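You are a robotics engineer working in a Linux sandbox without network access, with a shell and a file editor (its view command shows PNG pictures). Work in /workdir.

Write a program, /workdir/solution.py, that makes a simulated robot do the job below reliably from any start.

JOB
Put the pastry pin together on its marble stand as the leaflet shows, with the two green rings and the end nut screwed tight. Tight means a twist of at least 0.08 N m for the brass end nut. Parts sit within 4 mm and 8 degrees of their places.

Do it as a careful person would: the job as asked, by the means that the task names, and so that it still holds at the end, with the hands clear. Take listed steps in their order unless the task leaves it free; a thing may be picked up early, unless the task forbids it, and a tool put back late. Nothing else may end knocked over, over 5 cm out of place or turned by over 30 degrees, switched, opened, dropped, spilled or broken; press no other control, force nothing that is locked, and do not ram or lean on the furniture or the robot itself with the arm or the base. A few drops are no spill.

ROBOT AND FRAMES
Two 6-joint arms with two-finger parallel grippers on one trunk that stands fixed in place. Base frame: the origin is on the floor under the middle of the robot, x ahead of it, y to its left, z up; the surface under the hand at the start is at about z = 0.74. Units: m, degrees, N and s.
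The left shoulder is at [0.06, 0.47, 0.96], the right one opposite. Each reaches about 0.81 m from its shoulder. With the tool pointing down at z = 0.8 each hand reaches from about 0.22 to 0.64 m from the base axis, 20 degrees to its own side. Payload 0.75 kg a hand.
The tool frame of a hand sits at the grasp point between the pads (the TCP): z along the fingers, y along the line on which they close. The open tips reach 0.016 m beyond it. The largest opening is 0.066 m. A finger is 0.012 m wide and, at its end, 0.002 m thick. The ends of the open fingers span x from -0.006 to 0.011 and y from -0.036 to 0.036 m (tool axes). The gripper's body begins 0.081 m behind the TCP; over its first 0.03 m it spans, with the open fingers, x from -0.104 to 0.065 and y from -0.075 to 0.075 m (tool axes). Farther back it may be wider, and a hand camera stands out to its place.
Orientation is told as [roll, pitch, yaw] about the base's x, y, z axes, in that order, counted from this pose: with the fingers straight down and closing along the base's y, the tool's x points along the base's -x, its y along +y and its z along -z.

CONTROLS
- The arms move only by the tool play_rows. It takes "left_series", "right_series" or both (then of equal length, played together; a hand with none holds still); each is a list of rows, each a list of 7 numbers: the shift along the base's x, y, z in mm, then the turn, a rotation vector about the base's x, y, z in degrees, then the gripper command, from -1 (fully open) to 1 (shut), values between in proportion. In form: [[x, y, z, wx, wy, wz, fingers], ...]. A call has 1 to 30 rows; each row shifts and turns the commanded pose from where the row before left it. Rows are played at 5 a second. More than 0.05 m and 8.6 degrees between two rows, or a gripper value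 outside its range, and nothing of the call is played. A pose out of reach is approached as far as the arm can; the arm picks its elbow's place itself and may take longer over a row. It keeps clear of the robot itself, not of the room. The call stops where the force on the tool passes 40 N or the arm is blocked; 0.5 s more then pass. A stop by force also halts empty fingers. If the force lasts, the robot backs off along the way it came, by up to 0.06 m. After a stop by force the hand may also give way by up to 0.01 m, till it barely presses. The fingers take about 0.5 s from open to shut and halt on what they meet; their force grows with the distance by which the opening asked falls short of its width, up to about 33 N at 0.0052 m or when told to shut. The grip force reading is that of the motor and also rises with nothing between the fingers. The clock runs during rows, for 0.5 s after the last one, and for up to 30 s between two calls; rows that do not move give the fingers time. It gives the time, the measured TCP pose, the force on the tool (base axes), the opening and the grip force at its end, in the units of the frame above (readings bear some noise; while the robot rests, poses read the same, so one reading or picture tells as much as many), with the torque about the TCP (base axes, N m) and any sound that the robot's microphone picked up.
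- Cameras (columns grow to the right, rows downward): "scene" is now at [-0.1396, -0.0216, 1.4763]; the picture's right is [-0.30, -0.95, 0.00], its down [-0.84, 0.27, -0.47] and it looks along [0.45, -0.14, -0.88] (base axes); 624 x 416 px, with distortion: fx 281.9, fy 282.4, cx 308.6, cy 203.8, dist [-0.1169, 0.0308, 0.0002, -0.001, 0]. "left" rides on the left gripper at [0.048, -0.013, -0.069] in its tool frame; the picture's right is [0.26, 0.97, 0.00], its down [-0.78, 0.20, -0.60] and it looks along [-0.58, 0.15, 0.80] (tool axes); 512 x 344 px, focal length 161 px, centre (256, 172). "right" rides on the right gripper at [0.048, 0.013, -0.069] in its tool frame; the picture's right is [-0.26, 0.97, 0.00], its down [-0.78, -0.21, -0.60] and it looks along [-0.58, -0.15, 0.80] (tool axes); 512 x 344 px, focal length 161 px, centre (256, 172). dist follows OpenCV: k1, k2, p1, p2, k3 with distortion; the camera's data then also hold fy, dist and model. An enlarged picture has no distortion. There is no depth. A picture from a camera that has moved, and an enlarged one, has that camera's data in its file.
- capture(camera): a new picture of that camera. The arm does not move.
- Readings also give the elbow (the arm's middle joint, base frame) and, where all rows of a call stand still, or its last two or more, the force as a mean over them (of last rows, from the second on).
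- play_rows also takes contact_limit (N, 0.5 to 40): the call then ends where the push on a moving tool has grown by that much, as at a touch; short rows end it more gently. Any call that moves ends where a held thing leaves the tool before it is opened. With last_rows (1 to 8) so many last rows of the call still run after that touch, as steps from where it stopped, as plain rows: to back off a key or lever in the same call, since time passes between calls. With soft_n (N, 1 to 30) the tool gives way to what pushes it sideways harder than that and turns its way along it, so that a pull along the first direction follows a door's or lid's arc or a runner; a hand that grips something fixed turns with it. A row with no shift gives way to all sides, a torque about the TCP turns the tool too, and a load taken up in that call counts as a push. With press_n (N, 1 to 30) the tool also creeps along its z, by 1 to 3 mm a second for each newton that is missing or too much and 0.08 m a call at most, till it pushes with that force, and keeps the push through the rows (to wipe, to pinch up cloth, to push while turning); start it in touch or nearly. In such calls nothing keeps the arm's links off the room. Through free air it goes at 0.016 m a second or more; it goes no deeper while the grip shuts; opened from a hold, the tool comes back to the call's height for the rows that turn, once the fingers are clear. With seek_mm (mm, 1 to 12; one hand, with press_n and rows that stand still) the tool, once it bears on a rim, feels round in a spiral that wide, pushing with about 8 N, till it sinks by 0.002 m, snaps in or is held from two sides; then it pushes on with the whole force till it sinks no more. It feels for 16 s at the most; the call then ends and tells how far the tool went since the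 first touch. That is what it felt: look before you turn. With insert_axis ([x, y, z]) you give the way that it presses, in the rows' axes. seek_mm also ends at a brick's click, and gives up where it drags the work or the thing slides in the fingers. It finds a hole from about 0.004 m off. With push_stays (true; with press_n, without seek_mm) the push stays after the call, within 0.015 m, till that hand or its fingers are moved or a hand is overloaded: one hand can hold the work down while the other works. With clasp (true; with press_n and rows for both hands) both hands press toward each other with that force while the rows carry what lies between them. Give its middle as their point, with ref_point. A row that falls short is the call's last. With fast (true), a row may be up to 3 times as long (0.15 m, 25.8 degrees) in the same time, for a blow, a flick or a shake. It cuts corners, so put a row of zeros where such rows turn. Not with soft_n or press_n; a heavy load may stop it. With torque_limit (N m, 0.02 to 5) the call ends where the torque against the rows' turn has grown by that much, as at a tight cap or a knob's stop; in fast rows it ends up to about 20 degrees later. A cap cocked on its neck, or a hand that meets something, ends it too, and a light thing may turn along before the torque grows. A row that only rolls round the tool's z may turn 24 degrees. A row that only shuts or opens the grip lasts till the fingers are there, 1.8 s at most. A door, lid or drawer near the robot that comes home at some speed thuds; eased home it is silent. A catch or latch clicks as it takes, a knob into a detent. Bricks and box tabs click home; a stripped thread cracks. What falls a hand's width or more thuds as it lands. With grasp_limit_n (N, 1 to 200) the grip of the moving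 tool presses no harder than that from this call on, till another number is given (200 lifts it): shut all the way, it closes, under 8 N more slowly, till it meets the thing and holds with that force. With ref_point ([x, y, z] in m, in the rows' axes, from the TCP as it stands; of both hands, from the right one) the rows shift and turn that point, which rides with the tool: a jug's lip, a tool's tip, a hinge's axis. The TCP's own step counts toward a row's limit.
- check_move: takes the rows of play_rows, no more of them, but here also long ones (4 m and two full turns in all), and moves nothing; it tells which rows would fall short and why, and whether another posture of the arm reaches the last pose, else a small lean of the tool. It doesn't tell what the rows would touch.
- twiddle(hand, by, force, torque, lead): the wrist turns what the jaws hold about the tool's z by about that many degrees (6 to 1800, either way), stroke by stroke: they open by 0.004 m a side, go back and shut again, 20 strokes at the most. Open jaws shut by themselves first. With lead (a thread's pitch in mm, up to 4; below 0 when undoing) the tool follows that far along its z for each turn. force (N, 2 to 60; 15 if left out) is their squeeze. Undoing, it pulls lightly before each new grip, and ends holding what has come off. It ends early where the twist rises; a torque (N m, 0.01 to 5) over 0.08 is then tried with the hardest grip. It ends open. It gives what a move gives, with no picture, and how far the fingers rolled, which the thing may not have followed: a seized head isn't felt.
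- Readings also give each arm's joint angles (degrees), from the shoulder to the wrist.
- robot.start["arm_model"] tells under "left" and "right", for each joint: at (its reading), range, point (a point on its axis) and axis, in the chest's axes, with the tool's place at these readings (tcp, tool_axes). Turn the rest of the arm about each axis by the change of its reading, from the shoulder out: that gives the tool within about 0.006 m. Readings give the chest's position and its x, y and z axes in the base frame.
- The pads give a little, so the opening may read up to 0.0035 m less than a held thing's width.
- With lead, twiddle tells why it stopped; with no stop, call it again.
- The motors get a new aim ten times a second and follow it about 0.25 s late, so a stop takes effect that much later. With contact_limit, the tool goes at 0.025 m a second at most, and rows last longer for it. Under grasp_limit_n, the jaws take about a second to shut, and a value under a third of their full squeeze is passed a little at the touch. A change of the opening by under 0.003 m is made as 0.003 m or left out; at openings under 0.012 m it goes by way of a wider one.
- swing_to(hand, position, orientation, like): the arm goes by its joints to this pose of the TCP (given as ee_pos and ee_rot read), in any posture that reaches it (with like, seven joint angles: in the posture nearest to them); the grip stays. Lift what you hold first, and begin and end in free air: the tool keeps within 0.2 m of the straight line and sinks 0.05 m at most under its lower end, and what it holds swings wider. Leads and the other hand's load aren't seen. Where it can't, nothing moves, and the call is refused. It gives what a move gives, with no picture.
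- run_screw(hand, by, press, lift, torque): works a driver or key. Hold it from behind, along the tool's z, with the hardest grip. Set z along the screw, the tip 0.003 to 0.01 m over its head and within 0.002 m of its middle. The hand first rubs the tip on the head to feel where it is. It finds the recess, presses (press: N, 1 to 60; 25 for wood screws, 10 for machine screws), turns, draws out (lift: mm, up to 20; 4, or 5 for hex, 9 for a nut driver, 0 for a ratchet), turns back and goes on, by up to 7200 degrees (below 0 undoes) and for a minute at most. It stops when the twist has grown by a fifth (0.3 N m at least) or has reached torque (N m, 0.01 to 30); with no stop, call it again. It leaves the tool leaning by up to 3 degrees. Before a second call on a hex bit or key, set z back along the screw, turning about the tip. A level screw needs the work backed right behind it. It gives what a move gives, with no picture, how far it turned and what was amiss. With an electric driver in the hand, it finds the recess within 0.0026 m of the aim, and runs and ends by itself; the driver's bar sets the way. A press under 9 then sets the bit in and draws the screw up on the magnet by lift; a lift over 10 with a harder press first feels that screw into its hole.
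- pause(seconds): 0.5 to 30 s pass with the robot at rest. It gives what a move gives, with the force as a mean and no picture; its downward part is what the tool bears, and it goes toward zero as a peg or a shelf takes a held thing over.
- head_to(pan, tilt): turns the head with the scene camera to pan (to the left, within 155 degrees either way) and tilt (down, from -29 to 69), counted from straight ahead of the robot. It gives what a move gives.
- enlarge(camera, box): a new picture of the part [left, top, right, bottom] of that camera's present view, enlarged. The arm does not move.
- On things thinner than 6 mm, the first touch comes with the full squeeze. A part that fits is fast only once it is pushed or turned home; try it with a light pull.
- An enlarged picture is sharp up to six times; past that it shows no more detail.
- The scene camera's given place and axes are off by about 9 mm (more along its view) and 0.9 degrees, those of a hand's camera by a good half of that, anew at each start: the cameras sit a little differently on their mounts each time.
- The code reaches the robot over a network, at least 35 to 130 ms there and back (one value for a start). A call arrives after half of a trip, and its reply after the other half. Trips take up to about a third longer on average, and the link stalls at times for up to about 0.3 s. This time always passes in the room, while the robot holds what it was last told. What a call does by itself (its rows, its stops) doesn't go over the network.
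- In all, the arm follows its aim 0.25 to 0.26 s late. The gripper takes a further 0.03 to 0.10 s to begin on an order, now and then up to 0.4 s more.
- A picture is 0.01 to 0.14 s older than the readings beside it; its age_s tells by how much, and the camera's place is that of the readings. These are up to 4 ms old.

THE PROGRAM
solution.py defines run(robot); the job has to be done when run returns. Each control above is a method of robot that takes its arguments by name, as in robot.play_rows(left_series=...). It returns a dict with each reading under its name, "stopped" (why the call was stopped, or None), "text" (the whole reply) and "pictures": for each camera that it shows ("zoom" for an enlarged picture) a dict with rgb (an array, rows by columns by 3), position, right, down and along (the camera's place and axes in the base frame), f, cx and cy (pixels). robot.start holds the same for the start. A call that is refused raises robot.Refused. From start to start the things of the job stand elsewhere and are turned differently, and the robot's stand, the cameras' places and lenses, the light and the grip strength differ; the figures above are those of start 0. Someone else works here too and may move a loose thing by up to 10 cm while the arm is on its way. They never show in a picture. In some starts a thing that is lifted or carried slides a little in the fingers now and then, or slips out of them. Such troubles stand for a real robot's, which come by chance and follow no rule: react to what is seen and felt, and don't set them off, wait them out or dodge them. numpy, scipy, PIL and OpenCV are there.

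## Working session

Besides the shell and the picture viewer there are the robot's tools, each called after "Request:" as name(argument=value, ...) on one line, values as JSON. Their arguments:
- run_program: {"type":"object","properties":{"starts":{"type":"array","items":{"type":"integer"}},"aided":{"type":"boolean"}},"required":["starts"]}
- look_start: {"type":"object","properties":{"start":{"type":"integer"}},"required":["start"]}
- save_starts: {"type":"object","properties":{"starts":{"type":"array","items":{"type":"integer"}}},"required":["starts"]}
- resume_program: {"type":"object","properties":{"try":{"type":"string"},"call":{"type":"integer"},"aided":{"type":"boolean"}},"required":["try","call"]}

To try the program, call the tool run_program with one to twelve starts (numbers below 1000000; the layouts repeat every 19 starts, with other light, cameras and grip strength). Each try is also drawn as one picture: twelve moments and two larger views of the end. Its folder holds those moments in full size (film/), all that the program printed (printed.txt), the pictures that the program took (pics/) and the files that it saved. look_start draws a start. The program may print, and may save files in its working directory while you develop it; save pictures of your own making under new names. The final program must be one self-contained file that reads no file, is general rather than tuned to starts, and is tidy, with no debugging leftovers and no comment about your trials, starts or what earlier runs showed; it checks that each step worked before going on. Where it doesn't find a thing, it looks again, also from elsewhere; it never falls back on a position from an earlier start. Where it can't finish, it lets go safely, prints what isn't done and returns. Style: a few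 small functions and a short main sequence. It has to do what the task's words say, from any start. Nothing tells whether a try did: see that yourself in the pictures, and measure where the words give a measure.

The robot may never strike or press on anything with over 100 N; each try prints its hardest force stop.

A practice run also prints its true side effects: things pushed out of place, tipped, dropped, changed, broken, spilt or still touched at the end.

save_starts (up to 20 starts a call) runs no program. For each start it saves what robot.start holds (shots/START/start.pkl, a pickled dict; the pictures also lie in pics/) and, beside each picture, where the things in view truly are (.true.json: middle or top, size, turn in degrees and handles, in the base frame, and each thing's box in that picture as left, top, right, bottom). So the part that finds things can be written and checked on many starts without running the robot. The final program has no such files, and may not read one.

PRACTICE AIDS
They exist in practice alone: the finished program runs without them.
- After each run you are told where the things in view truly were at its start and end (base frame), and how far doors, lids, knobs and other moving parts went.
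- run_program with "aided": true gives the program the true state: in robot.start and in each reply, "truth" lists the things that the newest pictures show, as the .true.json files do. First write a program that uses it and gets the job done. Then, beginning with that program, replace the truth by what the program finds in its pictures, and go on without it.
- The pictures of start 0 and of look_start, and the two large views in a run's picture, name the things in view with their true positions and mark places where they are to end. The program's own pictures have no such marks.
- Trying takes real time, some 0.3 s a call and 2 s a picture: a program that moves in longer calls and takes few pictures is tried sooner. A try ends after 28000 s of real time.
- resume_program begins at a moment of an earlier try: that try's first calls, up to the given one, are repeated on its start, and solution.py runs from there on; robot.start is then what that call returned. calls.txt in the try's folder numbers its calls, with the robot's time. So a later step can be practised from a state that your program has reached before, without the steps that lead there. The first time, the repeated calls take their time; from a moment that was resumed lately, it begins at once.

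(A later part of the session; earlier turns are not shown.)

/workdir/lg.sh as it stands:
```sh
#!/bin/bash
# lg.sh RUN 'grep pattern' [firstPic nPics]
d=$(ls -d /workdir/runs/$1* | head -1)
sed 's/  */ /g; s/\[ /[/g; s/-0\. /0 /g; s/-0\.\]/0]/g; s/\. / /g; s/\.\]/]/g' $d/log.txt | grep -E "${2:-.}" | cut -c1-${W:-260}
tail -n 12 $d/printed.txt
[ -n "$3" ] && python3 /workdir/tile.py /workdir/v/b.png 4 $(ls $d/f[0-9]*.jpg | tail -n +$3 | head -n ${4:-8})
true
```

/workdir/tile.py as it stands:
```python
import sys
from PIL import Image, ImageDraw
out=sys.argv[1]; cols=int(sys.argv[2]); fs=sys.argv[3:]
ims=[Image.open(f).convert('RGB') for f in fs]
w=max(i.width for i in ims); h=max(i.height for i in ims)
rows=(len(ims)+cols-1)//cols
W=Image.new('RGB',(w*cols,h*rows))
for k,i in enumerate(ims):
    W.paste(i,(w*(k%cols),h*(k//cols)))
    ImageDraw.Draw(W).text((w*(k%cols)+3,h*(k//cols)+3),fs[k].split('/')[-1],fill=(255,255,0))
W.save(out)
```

```bash
cd /workdir && ./lg.sh 033_start6 'STEP|TROUBLE|COURSE|SEATED|STOP|SOUND|REFUS|TRUE|ADV' | sed -n '9,42p' | cut -c1-200; ./lg.sh 033_start6 | awk '/STEP fit the axle/{f=1} f' | grep -v "f0.. scene\|COURSE" | head -42
```

```text
[99] TRUE [0.525, -0.062, 0.762] 92.0 | barrel [0 0 5] t90 | green [-1 -46 -132] t0 | green [143 -46 -235] t0 | axle [169 -24 -2] t90 | loose [145 -15 270] t0 | brass [72 -41 202] t0
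[99] STEP fit the left ring real 173s
[100] COURSE right green ring cost 3.1 spin 350 pen 0
[127] COURSE right pin cost 1.4 spin 260 pen 0
[138] COURSE left pin cost 7.3 spin 270 pen 0
[154] SEATED green ring [-0.6 0 0 ] 3.5
[168] TRUE [0.525, -0.062, 0.762] 92.0 | barrel [1 0 13] t90 | green [-1 -46 -132] t0 | green [0 -1 97] t90 | axle [169 -24 -2] t90 | loose [145 -15 270] t0 | brass [72 -41 202] t0
[168] STEP centre the barrel real 291s
[169] COURSE right barrel cost 1.2 spin 60 pen 0
[189] TRUE [0.525, -0.062, 0.762] 92.0 | barrel [0 0 3] t90 | green [-1 -46 -132] t0 | green [0 -1 87] t90 | axle [169 -24 -2] t90 | loose [145 -15 270] t0 | brass [72 -41 202] t0
[189] STEP fit the right ring real 318s
[190] COURSE right green ring cost 11.4 spin 80 pen 0
[199] COURSE left pin cost 1.4 spin 270 pen 0
[210] COURSE right pin cost 7.3 spin 270 pen 0
[226] SEATED green ring [0.4 0.6 -0.4] 3.5
[240] TRUE [0.525, -0.062, 0.762] 92.0 | barrel [0 0 -4] t90 | green [0 -1 -89] t90 | green [-1 -1 83] t90 | axle [169 -24 -2] t90 | loose [145 -15 270] t0 | brass [72 -41 202] t0
[240] STEP fit the axle real 423s
[241] COURSE left pin cost 1.4 spin 270 pen 0
[253] COURSE right pin cost 1.1 spin 280 pen 0.0
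[254] COURSE right axle cost 2.7 spin 240 pen 0.0
[274] SEATED axle [-0.2 -0.8 239.8] 248
[277] SEATED axle [-0.4 -1.5 48.1] 70
[281] COURSE right axle cost 1.4 spin 260 pen 0
[289] ADVANCE axle [-0.1 -0.1 47.7] -2 moved [0 40.1 -0.2]
[304] TRUE [0.525, -0.062, 0.762] 92.0 | barrel [0 0 -11] t90 | green [1 -13 -106] t90 | green [-1 -1 76] t91 | axle [0 -1 -15] t90 | loose [145 -15 270] t0 | brass [72 -41 202] t0
[304] STEP centre the barrel real 588s
[305] COURSE right barrel cost 1.1 spin 60 pen 0
[328] TRUE [0.525, -0.062, 0.762] 92.0 | barrel [0 0 -4] t90 | green [0 -13 -98] t90 | green [-1 -1 84] t90 | axle [0 -1 -8] t90 | loose [145 -15 270] t0 | brass [72 -41 202] t0
[328] STEP fit the right ring real 634s
[329] COURSE right green ring cost 98.1 spin 300 pen 0
[332] TROUBLE the green ring is not where it was @ grasp < pick < fit_ring < run < run < <module>
[343] TRUE [0.525, -0.062, 0.762] 92.0 | barrel [0 0 -2] t90 | green [0 -13 -97] t90 | green [-1 -1 85] t90 | axle [0 -1 -6] t90 | loose [145 -15 270] t0 | brass [72 -41 202] t0
[343] STEP fit the right ring real 665s
[344] COURSE right green ring cost 70.7 spin 300 pen 0
[240] STEP fit the axle real 423s
[243] f046 left 0.83 left[-0.1 0.2 0.3 0 -0.1 0 ] stand[0 -0.3 0 0 0 -0.1] barrel[-0.3 -0.1 -1.2 0.1 -0.2 0 ] n ring[-0.1 -0.1 0 0 0 0 ] n ring[0.2 -0.5 0.5 0 0 0 ]
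[246] settle left [0.3 0.2 2.6]0.1 [1.7 -0.6 4.1]0.4 [0.6 0.2 1.9]0.2
[252] settle left [-2.7 -5.1 0.8]0.4 [-1.7 -3.6 1.5]0.3 [-1.9 -2.8 0.4]0.2 [-3.5 -0.3 -3.4]0.5 [1.4 0.6 1.7]0.2 [-0.2 0.4 -0.7]0.1
[256] f047 right 0.79 right[0 0.1 0.4 0.1 0 0 ] axle[-0.9 0 -0.2 -0.1 0 -0.1]
[258] settle right [0.8 1 3.5]0.6 [0.3 0.1 2 ]0.2
[259] f048 right 0.82 right[0 0 0.1 0 0 0 ] axle[0 0 -0.1 -0.1 0 -0.1]
[262] settle right [-1.3 -0.8 -0.2]0.5 [-0.1 1.6 0.1]0.3 [-0.4 -0.3 -0.3]0.2
[263] fingers right 0 -> 6.5 32.7
[268] settle right [1.2 -1.3 1.3]0.2 [0.2 -1.4 0.3]0.1
[270] settle right [0.4 0 0.5]0.4
[272] settle right [0.3 -0.3 0.5]0.1
[274] SEATED axle [-0.2 -0.8 239.8] 248
[277] SEATED axle [-0.4 -1.5 48.1] 70
[283] f054 right 0.67 right[0.1 -0.1 0 -0.2 0 -0.1] stand[-0.2 0 0 0 0 0.3] barrel[0.1 -0.2 0 -0.4 0.1 0 ] axle[0 -0.1 0.3 -0.1 0 0 ] n ring[-0.1 -0.2 -0.3 0 0 0 ] n ring[0.2 0 0 0 0 0 ]
[284] settle right [0.4 -0.5 1.3]0.1
[285] f055 right 0.6 right[-0.2 0 0.1 -0.1 0 0 ] stand[0.4 0 0 0 0 0 ] barrel[0 0.1 0 -0.2 0 0 ] axle[0.1 0 0.1 -0.1 -0.1 0 ] n ring[-0.1 0 -0.1 0 0 0 ] n ring[0 -0.1 0 0 0 0 ]
[286] settle right [-0.7 -0.7 0 ]0.5
[287] fingers right 0 -> 23.9 32.8
[289] ADVANCE axle [-0.1 -0.1 47.7] -2 moved [0 40.1 -0.2]
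[303] HEAD | barrel [0 -0.5 -11.6] | axle [-0.5 -1.7 -110.5] | green ring [-1.9 -0.7 -104.2] | green ring [0 -0.6 76.9]
[304] TRUE [0.525, -0.062, 0.762] 92.0 | barrel [0 0 -11] t90 | green [1 -13 -106] t90 | green [-1 -1 76] t91 | axle [0 -1 -15] t90 | loose [145 -15 270] t0 | brass [72 -41 202] t0
[304] STEP centre the barrel real 588s
[308] f059 right 0.81 right[-0.1 0.4 0.2 0.1 0 0 ] stand[0 -0.6 0 0 0 0 ] barrel[0.1 -0.1 -0.3 0 0 0 ] axle[0 0 0 0 0 0] n ring[0 0 0 0 0 0] n ring[-0.1 -0.1 -0.2 0 0 0 ]
[309] settle right [-0.9 0.6 0.2]0.4
[310] f060 right 0.78 right[0 0 -0.3 0 -0.1 0 ] stand[0 0.1 0 0 0 -0.1] barrel[0.1 0.1 -0.1 0 -0.1 0 ] axle[0 0 0 0 0 0] n ring[0 0 0 0 0 0] n ring[0 0 0.1 0 0 0 ]
[312] settle right [1.3 0.6 0.1]0.2 [1.1 0.6 0 ]0.2
[313] fingers right 0 -> 47.1 33.0
[317] settle right [-0.4 6 0.2]1.1 [-0.2 3.8 0.1]0.6 [-0.2 3.7 0 ]0.7 [-0.2 3.5 0 ]0.7
[326] search scene green ring False [512.3 -152.46 790.31] [0.03 -1 0 ]
[327] search left green ring True [494.69 10.64 751.55] [0.02 -0.58 0.82]
[327] HEAD | barrel [0.1 -0.3 -4.2] | axle [0.2 -0.9 -102.7] | green ring [-0.7 -1.1 84 ]
[328] TRUE [0.525, -0.062, 0.762] 92.0 | barrel [0 0 -4] t90 | green [0 -13 -98] t90 | green [-1 -1 84] t90 | axle [0 -1 -8] t90 | loose [145 -15 270] t0 | brass [72 -41 202] t0
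[328] STEP fit the right ring real 634s
[332] f063 right 0.0 right[-0.1 0.1 0.1 0 0 0 ] n ring[4.3 -5.6 -5.5 0 -0.1 -0.1]
[332] TROUBLE the green ring is not where it was @ grasp < pick < fit_ring < run < run < <module>
[340] search scene green ring False [494.69 10.64 751.55] [0.02 -0.58 0.82]
[341] search left green ring True [494.72 10.65 751.41] [0.03 -0.58 0.81]
[342] HEAD | barrel [0.2 -0.2 -2.6] | axle [0.2 -1 -101.5] | green ring [-0.8 -1.1 84.9]
[343] TRUE [0.525, -0.062, 0.762] 92.0 | barrel [0 0 -2] t90 | green [0 -13 -97] t90 | green [-1 -1 85] t90 | axle [0 -1 -6] t90 | loose [145 -15 270] t0 | brass [72 -41 202] t0
[343] STEP fit the right ring real 665s
[347] f066 right 0.0 right[-0.1 0.1 0.1 0 0 0 ] n ring[4.4 -3.1 -5 -1 -0.8 -0.6]
```

```bash
cd /workdir && ./lg.sh 033_start6 | grep -E "f04[9].*scene|f05[0-367].*scene" | grep -E "ring|barrel" | cut -c1-90 | head -30; python3 tile.py v/b.png 3 runs/033_start6/f0{46,49,51,52,53,56}.jpg
```

```text
[266] f049 scene 0.79 barrel[0 -0.4 -8.9 -0.1 0 0 ]
[266] f049 scene 0.74 n ring[0 -0.2 2.7 0.1 -0.1 0 ]
[266] f049 scene 0.9 n ring[-0.3 0.2 -1.5 0.2 0 0 ]
[269] f050 scene 0.95 barrel[-0.2 -0.2 -0.8 0.1 -0.1 0 ]
[269] f050 scene 0.84 n ring[-0.3 0.2 0.6 0 -0.1 0 ]
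[269] f050 scene 0.82 n ring[-0.1 0.1 0.5 0.2 0.3 0 ]
[271] f051 scene 0.9 barrel[0.2 0.2 -0.8 0.1 -0.1 0 ]
[271] f051 scene 0.79 n ring[-0.1 0 0.8 0 0 0 ]
[271] f051 scene 0.81 n ring[0 0 0.9 -0.2 0 0 ]
[274] f052 scene 0.91 barrel[0 0 -0.1 0.1 0 0 ]
[274] f052 scene 0.83 n ring[0 0 0.1 -0.1 -0.1 0 ]
[274] f052 scene 0.89 n ring[-0.1 0 0.3 0 0 0 ]
[277] f053 scene 0.94 barrel[0 0.1 1.3 0 0 0 ]
[277] f053 scene 0.61 n ring[0.2 -0.1 -1.2 0.1 0 0 ]
[277] f053 scene 0.94 n ring[0 -0.1 -1.5 0 -0.1 0 ]
[291] f056 scene 0.74 barrel[-0.6 0.5 -0.4 -0.6 0 0 ]
[291] f056 scene 0.5 n ring[-0.4 0.7 -7.6 0 0.2 0 ]
[291] f056 scene 0.96 n ring[0 -0.1 0.2 0.5 -0.2 0 ]
```

View /workdir/v/b.png

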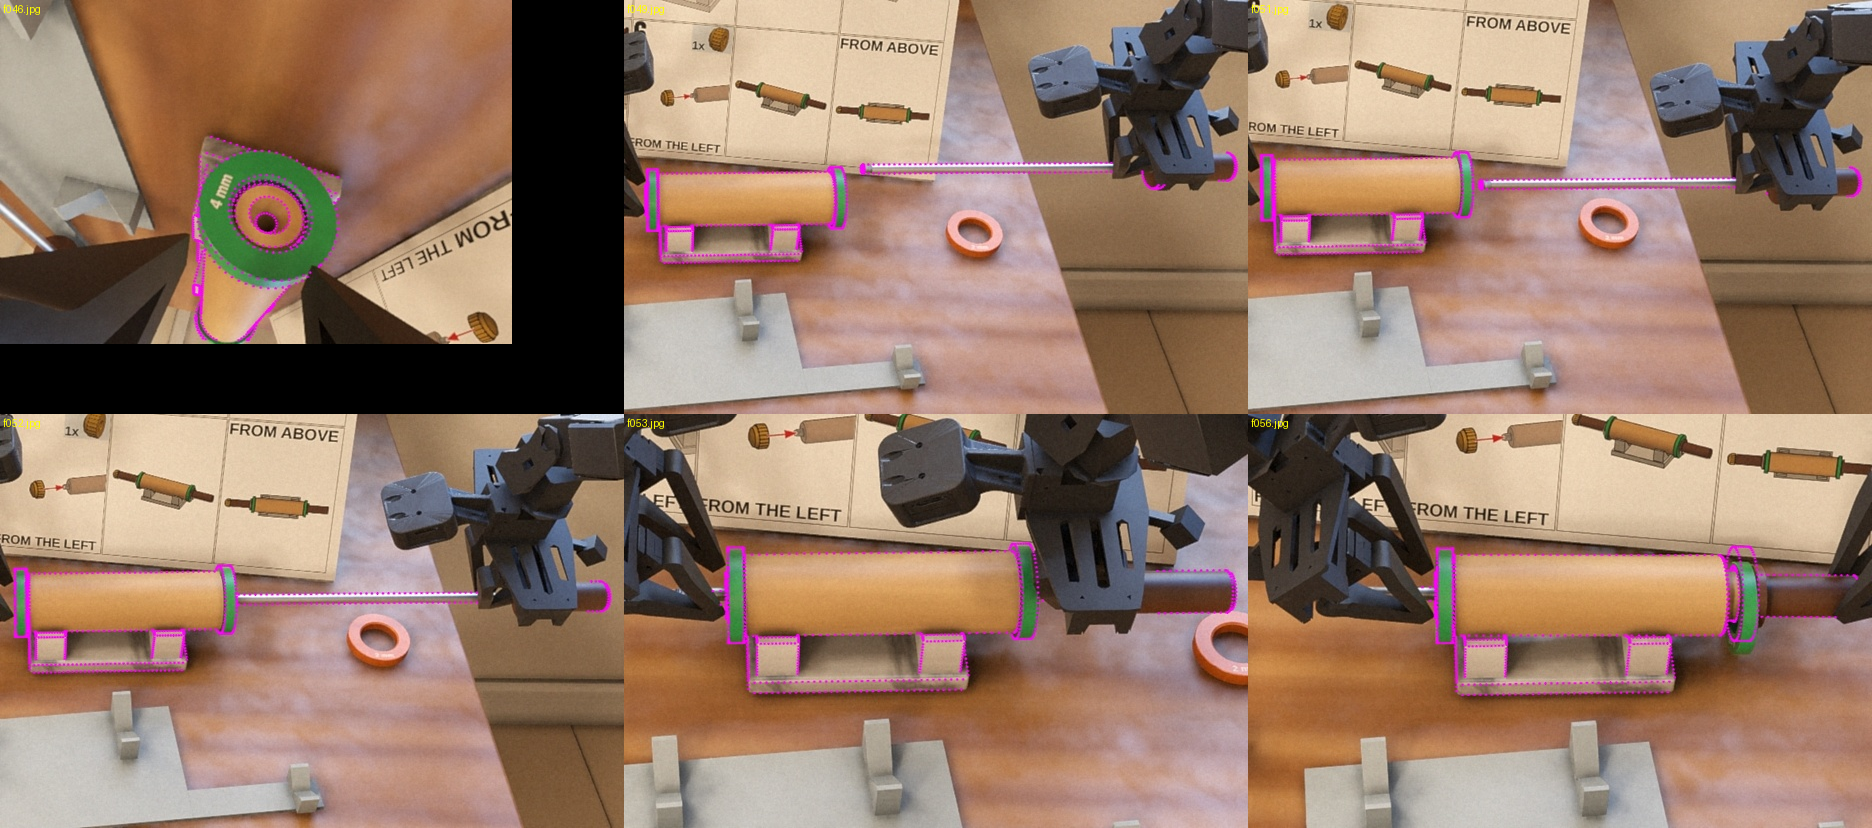

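```bash
cd /workdir; wc -l src/*.py; cat src/a_geom.py src/b_arm.py
```

```text
  197 src/a_geom.py
  182 src/b_arm.py
  158 src/c_vis.py
  337 src/d_bench.py
  101 src/dbg.py
   13 src/dbg_draw.py
  482 src/e_task.py
    1 src/x_0.py
   25 src/x_a.py
   22 src/x_cal.py
   27 src/x_collect.py
   18 src/x_fric.py
   11 src/x_p.py
 1574 total
"""Put the pastry pin together on its stand.

Lengths are in mm, angles in degrees, and poses are 4 x 4 matrices in the base frame.
Every part is found by fitting a model of its edges to the pictures.
"""
from contextlib import suppress
from functools import partial

import cv2
import numpy as np
from numpy.linalg import inv, norm
from scipy.linalg import block_diag
from scipy.spatial import ConvexHull, cKDTree
from scipy.spatial.transform import Rotation

TABLE = 740.0
DECK_FRONT, DECK_TOP = 205, 838


class Trouble(Exception):
    """A step could not be done."""


# ---------------------------------------------------------------- geometry

def unit(v):
    return v / np.maximum(norm(v, axis=-1, keepdims=True), 1e-12)


def pose(position, rotation=np.eye(3)):
    matrix = np.eye(4)
    matrix[:3, :3], matrix[:3, 3] = rotation, position
    return matrix


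def shift(x=0, y=0, z=0):
    return pose([x, y, z])


def twist(six):
    return pose(six[:3], cv2.Rodrigues(np.radians(np.array(six[3:], float)))[0])


def turn(x=0, y=0, z=0):
    return twist([0, 0, 0, x, y, z])


def gap(start, end):
    """The shift and the rotation vector that take one pose to another."""
    spin = Rotation.from_matrix(end[:3, :3] @ start[:3, :3].T)
    return np.r_[end[:3, 3] - start[:3, 3], spin.as_rotvec(degrees=True)]


def nudged(start, six):
    return pose(start[:3, 3] + six[:3], twist(six)[:3, :3] @ start[:3, :3])


def carry(matrix, points):
    return points @ matrix[:3, :3].T + matrix[:3, 3]


def grid(*axes):
    return np.stack(np.meshgrid(*axes), -1).reshape(-1, len(axes)).astype(float)


def pivots(frame, angles):
    """The moves that turn things about the y of this frame."""
    return [frame @ turn(y=angle) @ inv(frame) for angle in angles]


def lying(x, y, height, heading):
    """The pose of a thing whose z is level and whose y points up."""
    return shift(x, y, TABLE + height) @ turn(z=heading + 90) @ turn(x=90)


# ---------------------------------------------------------------- shapes

class Lathe:
    """A body turned about z, given by the (z, radius) corners of its outside and its bore."""

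    def __init__(self, outer, bore=()):
        self.outer, self.bore = np.array(outer, float), np.array(bore, float).reshape(-1, 2)
        self.corners = np.vstack([self.circle(z, r, 12)[0] for z, r in self.outer])
        levels = np.arange(self.outer[0, 0], self.outer[-1, 0], 8)
        self.cloud = np.vstack([self.corners] + [self.circle(z, np.interp(z, *self.outer.T), 12)[0] for z in levels])

    @staticmethod
    def circle(z, radius, count):
        angle = np.arange(count) * 2 * np.pi / count
        c, s = np.cos(angle), np.sin(angle)
        return np.c_[c * radius, s * radius, 0 * c + z], np.c_[-s, c, 0 * c]

    def edges(self, eye):
        """Points on the rims and on the outline as seen from eye, with their directions."""
        found = [self.circle(z, r, int(16 + 1.5 * r)) for z, r in np.vstack([self.outer, self.bore]) if r]
        for (z0, r0), (z1, r1) in zip(self.outer, self.outer[1:]):
            if r0 == r1 and z1 - z0 > 3:
                z = np.linspace(z0, z1, int(6 + (z1 - z0) / 5))[1:-1]
                for sign in (1, -1):
                    angle = np.arctan2(eye[1], eye[0]) + sign * np.arccos(r0 / max(r0, norm(eye[:2])))
                    found.append((grid([r0 * np.cos(angle)], [r0 * np.sin(angle)], z), grid([0], [0], 0 * z + 1)))
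        return [np.vstack(column) for column in zip(*found)]

    def hides(self, eye, points):
        """Which points lie behind the body; each ray is sampled where it crosses the bounding cylinder."""
        rays = eye - points + 1e-6
        square = (rays[:, :2] ** 2).sum(1)
        middle = -(points * rays)[:, :2].sum(1) / square
        half = np.sqrt((middle ** 2 + (self.outer[:, 1].max() ** 2 - (points[:, :2] ** 2).sum(1)) / square).clip(0))
        low, high = np.sort((self.outer[[0, -1], 0] - points[:, 2:]) / rays[:, 2:]).T
        first, last = np.maximum(middle - half, low).clip(0, 1), np.minimum(middle + half, high).clip(0, 1)
        steps = first[:, None] + (last - first)[:, None] * np.linspace(0.1, 1, 30) ** 2
        along = points[:, None] + rays[:, None] * steps[..., None]
        radius, z = norm(along[..., :2], axis=2), along[..., 2]
        inside = (z > self.outer[0, 0] + 0.1) & (z < self.outer[-1, 0] - 0.1)
        inside &= radius < np.interp(z, *self.outer.T) - 0.1
        if len(self.bore):
            inside &= radius > np.interp(z, *self.bore.T) + 0.1
        return inside.any(1)


class Solid:
    """A body made of convex pieces, with the straight edges by which it is known."""

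    def __init__(self, pieces, lines=(), cloud=None):
        self.pieces = [np.array(piece, float) for piece in pieces]
        self.corners = np.vstack(self.pieces)
        self.planes = [np.unique(ConvexHull(piece).equations.round(6), axis=0) for piece in self.pieces]
        self.points = self.directions = np.zeros((0, 3))
        for a, b in np.array(lines, float):
            steps = np.linspace(0, 1, int(min(6 + norm(b - a) / 4, 40)))[1:-1, None]
            self.points = np.vstack([self.points, a + steps * (b - a)])
            self.directions = np.vstack([self.directions, 0 * steps + unit(b - a)])
        self.cloud = self.points if cloud is None else cloud

    def edges(self, eye):
        return self.points, self.directions

    def hides(self, eye, points):
        hidden = np.zeros(len(points), bool)
        for planes in self.planes:
            height = points @ planes[:, :3].T + planes[:, 3] + 0.1
            rate = (eye - points) @ planes[:, :3].T + 1e-9
            enter = np.where(rate < 0, -height / rate, 0).max(1)
            leave = np.where(rate > 0, -height / rate, 1).min(1)
            hidden |= np.maximum(enter, 0) < np.minimum(leave, 1)
        return hidden

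    def distances(self, points):
        """How near the points come to each piece."""
        return np.array([(points @ p[:, :3].T + p[:, 3]).max(1).min(initial=99) for p in self.planes])


def stand_shape():
    pieces, lines = [grid([-36, 36], [0, 12.7], [-65, 65])], []
    rim = [(36, 65), (36, -65), (-36, -65), (-36, 65), (36, 65)]
    lines += [((a, y, b), (c, y, d)) for y in (2.9, 12.7) for (a, b), (c, d) in zip(rim, rim[1:])]
    vee = [(-32, 12.7), (-32, 43.2), (-27.2, 43.2), (0, 16), (27.2, 43.2), (32, 43.2), (32, 12.7)]
    for ends in ((36, 60), (-36, -60)):
        pieces += [[(x, y, z) for x, y in half + [(0, 12.7)] for z in ends] for half in (vee[:4], vee[3:])]
        lines += [((*a, z), (*b, z)) for z in ends for a, b in zip(vee, vee[1:])]
        lines += [((*a, ends[0]), (*a, ends[1])) for a in vee[1:-1]]
    return Solid(pieces, lines)


def finger_shape(opening):
    marks = np.array([[9.0, 0.12, 15.84], [-0.8, 0, 15.41], [3.0, 1.58, -2.51], [-21.6, 4.96, -50],
                      [20.2, 3.62, -38], [13.1, 3.46, -45], [-12.6, 5.12, -52], [8.7, 0.79, 17],
                      [20.6, 21.87, -38]])
    body = np.vstack([grid([-0.8, 9], [0.3, 2], [15.5]), grid([-21, 24], [5.3, 24], [-48]),
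                      grid([36], [6, 24], [-55]), grid([-20, 30], [7, 25], [-81])])
    pieces, lines = [], []
    for mirror in ([1, 1, 1], [1, -1, 1]):
        pieces.append((body + [0, opening / 2, 0]) * mirror)
        lines += list(((marks + [0, opening / 2, 0]) * mirror)[[[0, 1], [1, 3], [0, 4], [2, 5], [2, 6], [7, 8]]])
    return Solid(pieces, lines)


def leaflet_shape():
    """A card with a printed frame; it leans back by 30 degrees from its lower edge."""
    lean, lines = turn(z=30), []
    for y, z in ((2, 210), (2, -210), (9.5, 202), (9.5, -202)):
        lines += [((0, y, 0), (0, y, z)), ((0, y, z), (0, 70, z))]
    face = grid([0], np.arange(2, 307, 16), np.arange(-210, 211, 15))
    return Solid([carry(lean, grid([0, -4], [2, 306], [-210, 210]))], carry(lean, np.array(lines)), carry(lean, face))


STAND, LEAFLET = stand_shape(), leaflet_shape()
SPIGOT = [(79, 23.9), (80, 23), (80.01, 15), (88.5, 15), (90, 13.5)]
BARREL = Lathe([(-z, r) for z, r in SPIGOT[::-1]] + SPIGOT, [(-90, 8), (-84, 4.4), (84, 4.4), (90, 8)])
RING = Lathe([(-4.5, 28), (4.5, 28)], [(-4.5, 16.7), (-3.2, 15.4), (3.2, 15.4), (4.5, 16.7)])
KNOB = [(0, 19), (5, 19), (5.01, 12.5), (67.7, 12.5), (70, 11)]
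HANDLE = Lathe(KNOB, [(0, 7.3), (5, 4.5), (70, 4.5)])
AXLE = Lathe([(-260, 3), (-259, 4), (-0.01, 4)] + KNOB)
NUT = Lathe([(0, 13.1), (10.2, 13.1), (14.2, 10.9), (18, 0)], [(0, 5.5), (1.2, 4.3), (12, 4.3), (12.1, 0)])
BULK = Solid([grid([-28, 24], [-75, 75], [-110, -81]), grid([40, 66], [-24, 24], [-90, -65]),
              grid([-104, -58], [-23, 23], [-130, -90]), grid([-25, 25], [-30, 30], [-230, -110])])


# ---------------------------------------------------------------- the arms

UPPER_ARM, FOREARM, HAND = np.array([59.55, 0, 300]), 300, 199.7
LOWEST = np.array([-170, -99, 16, -170, 8, -170])
HIGHEST = np.array([170, 66, 173, 170, 121, 170])
SAG, FRICTION = np.array([[0, -1.0, -0.47, 0, -0.08, 0], [0.27, 0.66, 0.44, 0.1, 0.1, 0.18]])
AIM_NOISE = np.array([0.12, 0.12, 0.17, 0.25, 0.16, 0.28])
LOCAL_ERROR = (0.7, 0.7, 0.7, 0.2, 0.2, 0.2)
CAMERA_MOUNT = {'right': [47.8, 12.65, -69.7, -25.67, -33.38, 100.8],
                'left': [47.8, -12.65, -69.7, -31.14, -23.99, 72.44]}


class Arm:
    """An arm that makes up for the errors of its readings and for the friction in its joints.

    `error` holds what the pictures tell about the readings: six joint offsets, a shift of
    the shoulder, and a small twist of the tool that is good near the last picture only.
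    `lead` holds, for each joint, how far its aim must lie ahead: for sag and for friction.
    """

    def __init__(self, robot, name, pair):
        self.robot, self.name, self.pair, self.side = robot, name, pair, 1 if name == 'left' else -1
        pair.append(self)
        chest = pose(np.array(robot.start['chest position']) * 1000, np.array(robot.start['chest axes']).T)
        self.shoulder = chest @ pose(np.array(robot.start['arm_model'][name]['point'][1]) * 1000)
        self.signs = np.array([-self.side, 1, 1, -self.side, 1, -self.side])
        self.home = np.array([0, -20, 118, 0, 80, 0.0])
        self.error, self.doubt = np.zeros(15), spread(*[2] * 6, 15, 15, 8, *LOCAL_ERROR)
        self.lead = np.c_[SAG, FRICTION]
        self.lead_doubt = np.array([np.diag([0.25, w / 5]) ** 2 for w in FRICTION])
        self.command, self.load, self.grip, self.way_back = -1, None, None, None
        self.calibrated = self.aim_known = False
        self.read(robot.start)
        self.sent, self.seen_from = self.forward(self.joints), self.joints
        self.camera = Thing(name, place=twist(CAMERA_MOUNT[name]), on=self)

    def forward(self, q):
        upper = turn(z=q[0]) @ turn(y=q[1])
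        wrist = upper @ pose(UPPER_ARM) @ turn(y=q[2]) @ shift(z=FOREARM)
        return self.shoulder @ wrist @ turn(z=q[3]) @ turn(y=q[4]) @ turn(z=q[5]) @ shift(z=HAND)

    def tool_at(self, q):
        return pose(self.error[6:9]) @ self.forward(q + self.error[:6]) @ twist(self.error[9:])

    @property
    def pose(self):
        return self.tool_at(self.joints)

    def solve(self, target):
        """The joint readings at which the tool truly has this pose; None if out of reach."""
        wrist = inv(self.shoulder) @ pose(-self.error[6:9]) @ target @ inv(twist(self.error[9:])) @ shift(z=-HAND)
        (x, y, z), upper = wrist[:3, 3], norm(UPPER_ARM)
        cosine = (x * x + y * y + z * z - upper ** 2 - FOREARM ** 2) / (2 * upper * FOREARM)
        if abs(cosine) >= 1:
            return None
        bend, kink = np.arccos(cosine), np.arctan2(UPPER_ARM[0], UPPER_ARM[2])
        lean = np.arctan2(np.hypot(x, y), z) - np.arctan2(FOREARM * np.sin(bend), upper + FOREARM * cosine)
        q = np.degrees([np.arctan2(y, x), lean - kink, bend + kink])
        m = turn(y=-q[1] - q[2]) @ turn(z=-q[0]) @ wrist
        rest = np.arctan2([m[1, 2], np.hypot(m[0, 2], m[1, 2]), m[2, 1]], [m[0, 2], m[2, 2], -m[2, 0]])
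        q = np.r_[q, np.degrees(rest)] - self.error[:6]
        return q if (q > LOWEST).all() and (q < HIGHEST).all() else None

    def read(self, reply):
        """Take in a reply; the tool's position is read more finely than the joints and refines them."""
        q = np.delete(reply[self.name + '_joint angles'], 2) * self.signs
        tool = self.forward(q)
        slope = np.array([self.forward(q + d)[:3, 3] - tool[:3, 3] for d in np.eye(6) * 0.01]).T * 100
        miss = np.array(reply[self.name + '_ee_pos']) * 1000 - tool[:3, 3]
        self.joints = q + slope.T @ np.linalg.solve(slope @ slope.T + np.eye(3), miss)
        self.opening = reply[self.name + '_gripper_width'] * 1000
        self.reply = reply

    def order(self, control, **arguments):
        """Work one of the robot's controls; its reply tells about both arms."""
        reply = getattr(self.robot, control)(**arguments)
        for arm in self.pair:
            arm.read(reply)
        return reply

    def play(self, aims, **options):
        """Send the joints through these aims."""
        for first in range(0, len(aims), 30):
            rows, sent = [], self.sent
            for aim in aims[first:first + 30]:
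                step = gap(sent, self.forward(aim))
                step = np.r_[step[:3].round(1), step[3:].round(2)]
                sent = nudged(sent, step)
                rows.append([*map(float, step), self.command])
            reply = self.order('play_rows', **{self.name + '_series': rows}, **options)
            self.sent = sent
            if reply['stopped'] or 'out of reach' in reply['text']:
                self.sent, self.aim_known = self.forward(self.joints + self.lead[:, 0]), False
                raise Trouble(f'the {self.name} arm was stopped: {reply["stopped"] or "out of reach"}')

    def follow(self, path, learn=True):
        """Move along a path of joint readings, each joint's aim leading it by its friction."""
        sag, friction = self.lead.T
        ways, way = [], np.zeros(6)
        for step in np.diff([self.joints, *path], axis=0):
            way = np.where(abs(step) > 0.02, np.sign(step), way)
            ways.append(way)
        aims = [q + sag + friction * w for q, w in zip([self.joints, *path], [ways[0], *ways])]
        moved = norm(path[-1] - self.joints)
        self.play([*aims[len(path) == 1:], aims[-1], aims[-1]])
        if learn and self.aim_known:
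            self.learn_lead(aims[-1] - self.joints, way, moved)

    def learn_lead(self, needed, way, moved):
        for j, doubt in enumerate(self.lead_doubt):
            doubt += np.diag([min(0.02 + 0.006 * moved, 0.3), min(0.005 + 0.001 * moved, 0.03)]) ** 2
            if way[j]:
                row = np.array([1, way[j]])
                gain = doubt @ row / (row @ doubt @ row + AIM_NOISE[j] ** 2)
                self.lead[j] += gain * (needed[j] - row @ self.lead[j])
                doubt -= np.outer(gain, row @ doubt)
        self.lead[:, 1] = self.lead[:, 1].clip(0.3 * FRICTION, 2.5 * FRICTION)

    def relax(self):
        """Aim at the middle of the joints' friction, so that the arm does not creep while it waits."""
        self.play([self.joints + self.lead[:, 0]])

    def line(self, target, stride=10, learn=True):
        """Move the tool straight to the target, about stride mm in a row."""
        start = self.pose
        whole = gap(start, target)
        count = max(1, int(norm(whole[:3]) / stride), int(norm(whole[3:]) / 3))
        path = [self.solve(nudged(start, whole * (k + 1) / count)) for k in range(count)]
        if any(q is None for q in path) or abs(np.diff([self.joints, *path], axis=0)).max() > 45:
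            raise Trouble(f'the {self.name} arm cannot reach along its way')
        self.follow(path, learn)

    def settle(self, target, within=1.0, stride=10, learn=True):
        """Go to the target and correct until the tool is there, or rests on something."""
        stuck = 0
        for _ in range(8):
            before = self.pose
            self.line(target, stride, learn and not stuck)
            miss = gap(self.pose, target)
            stuck += norm(gap(before, self.pose)[:3]) < 0.45
            if stuck > 1 or norm(miss[:3]) < within and norm(miss[3:]) < within * 0.6:
                return

    def sweep(self, stops):
        """The path that leads joint by joint through these postures."""
        path = [self.joints]
        for stop in stops:
            way = stop - path[-1]
            pace = max(norm(gap(self.forward(q), self.forward(q + way / 20)) / ([28] * 3 + [6] * 3))
                       for q in np.linspace(path[-1], stop, 8))
            path += list(np.linspace(path[-1], stop, int(pace * 20) + 2)[1:])
        return path[1:]

    def swing_home(self):
        """Swing to the home posture; this also tells the program where the robot's aim lies."""
        tool = self.forward(self.home)
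        angles = Rotation.from_matrix((tool @ turn(y=180))[:3, :3]).as_euler('xyz', degrees=True)
        self.order('swing_to', hand=self.name, position=(tool[:3, 3] / 1000).tolist(), orientation=angles.tolist(),
                   like=np.insert(self.home * self.signs, 2, 0).tolist())
        self.sent, self.aim_known = tool, True

    def set_fingers(self, opening, **options):
        self.command = float(np.clip(1 - opening / 33, -1, 1))
        self.order('play_rows', **{self.name + '_series': [[0] * 6 + [self.command]] * 3}, **options)

    def holds(self):
        return self.command == 1 and -5 < self.opening - self.grip.width < 2.5

    def fingers(self):
        return Thing('fingers', finger_shape(self.opening), on=self)

    def view(self, points, screens=()):
        """A picture of these points from the hand's camera."""
        kept = np.exp(-norm(self.joints - self.seen_from) / 60)
        fade = np.r_[np.ones(9), np.full(6, kept)]
        self.error, self.seen_from = self.error * fade, self.joints
        self.doubt = self.doubt * np.outer(fade, fade) + (1.02 - kept ** 2) * spread(*[0] * 9, *LOCAL_ERROR)
        lens = self.robot.start['pictures'][self.name]
        picture = enlarged(self.robot, self.name, lens, carry(inv(self.camera.pose), points), 2.2)
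        return View(self.camera, picture, [self.fingers(), *screens])
```

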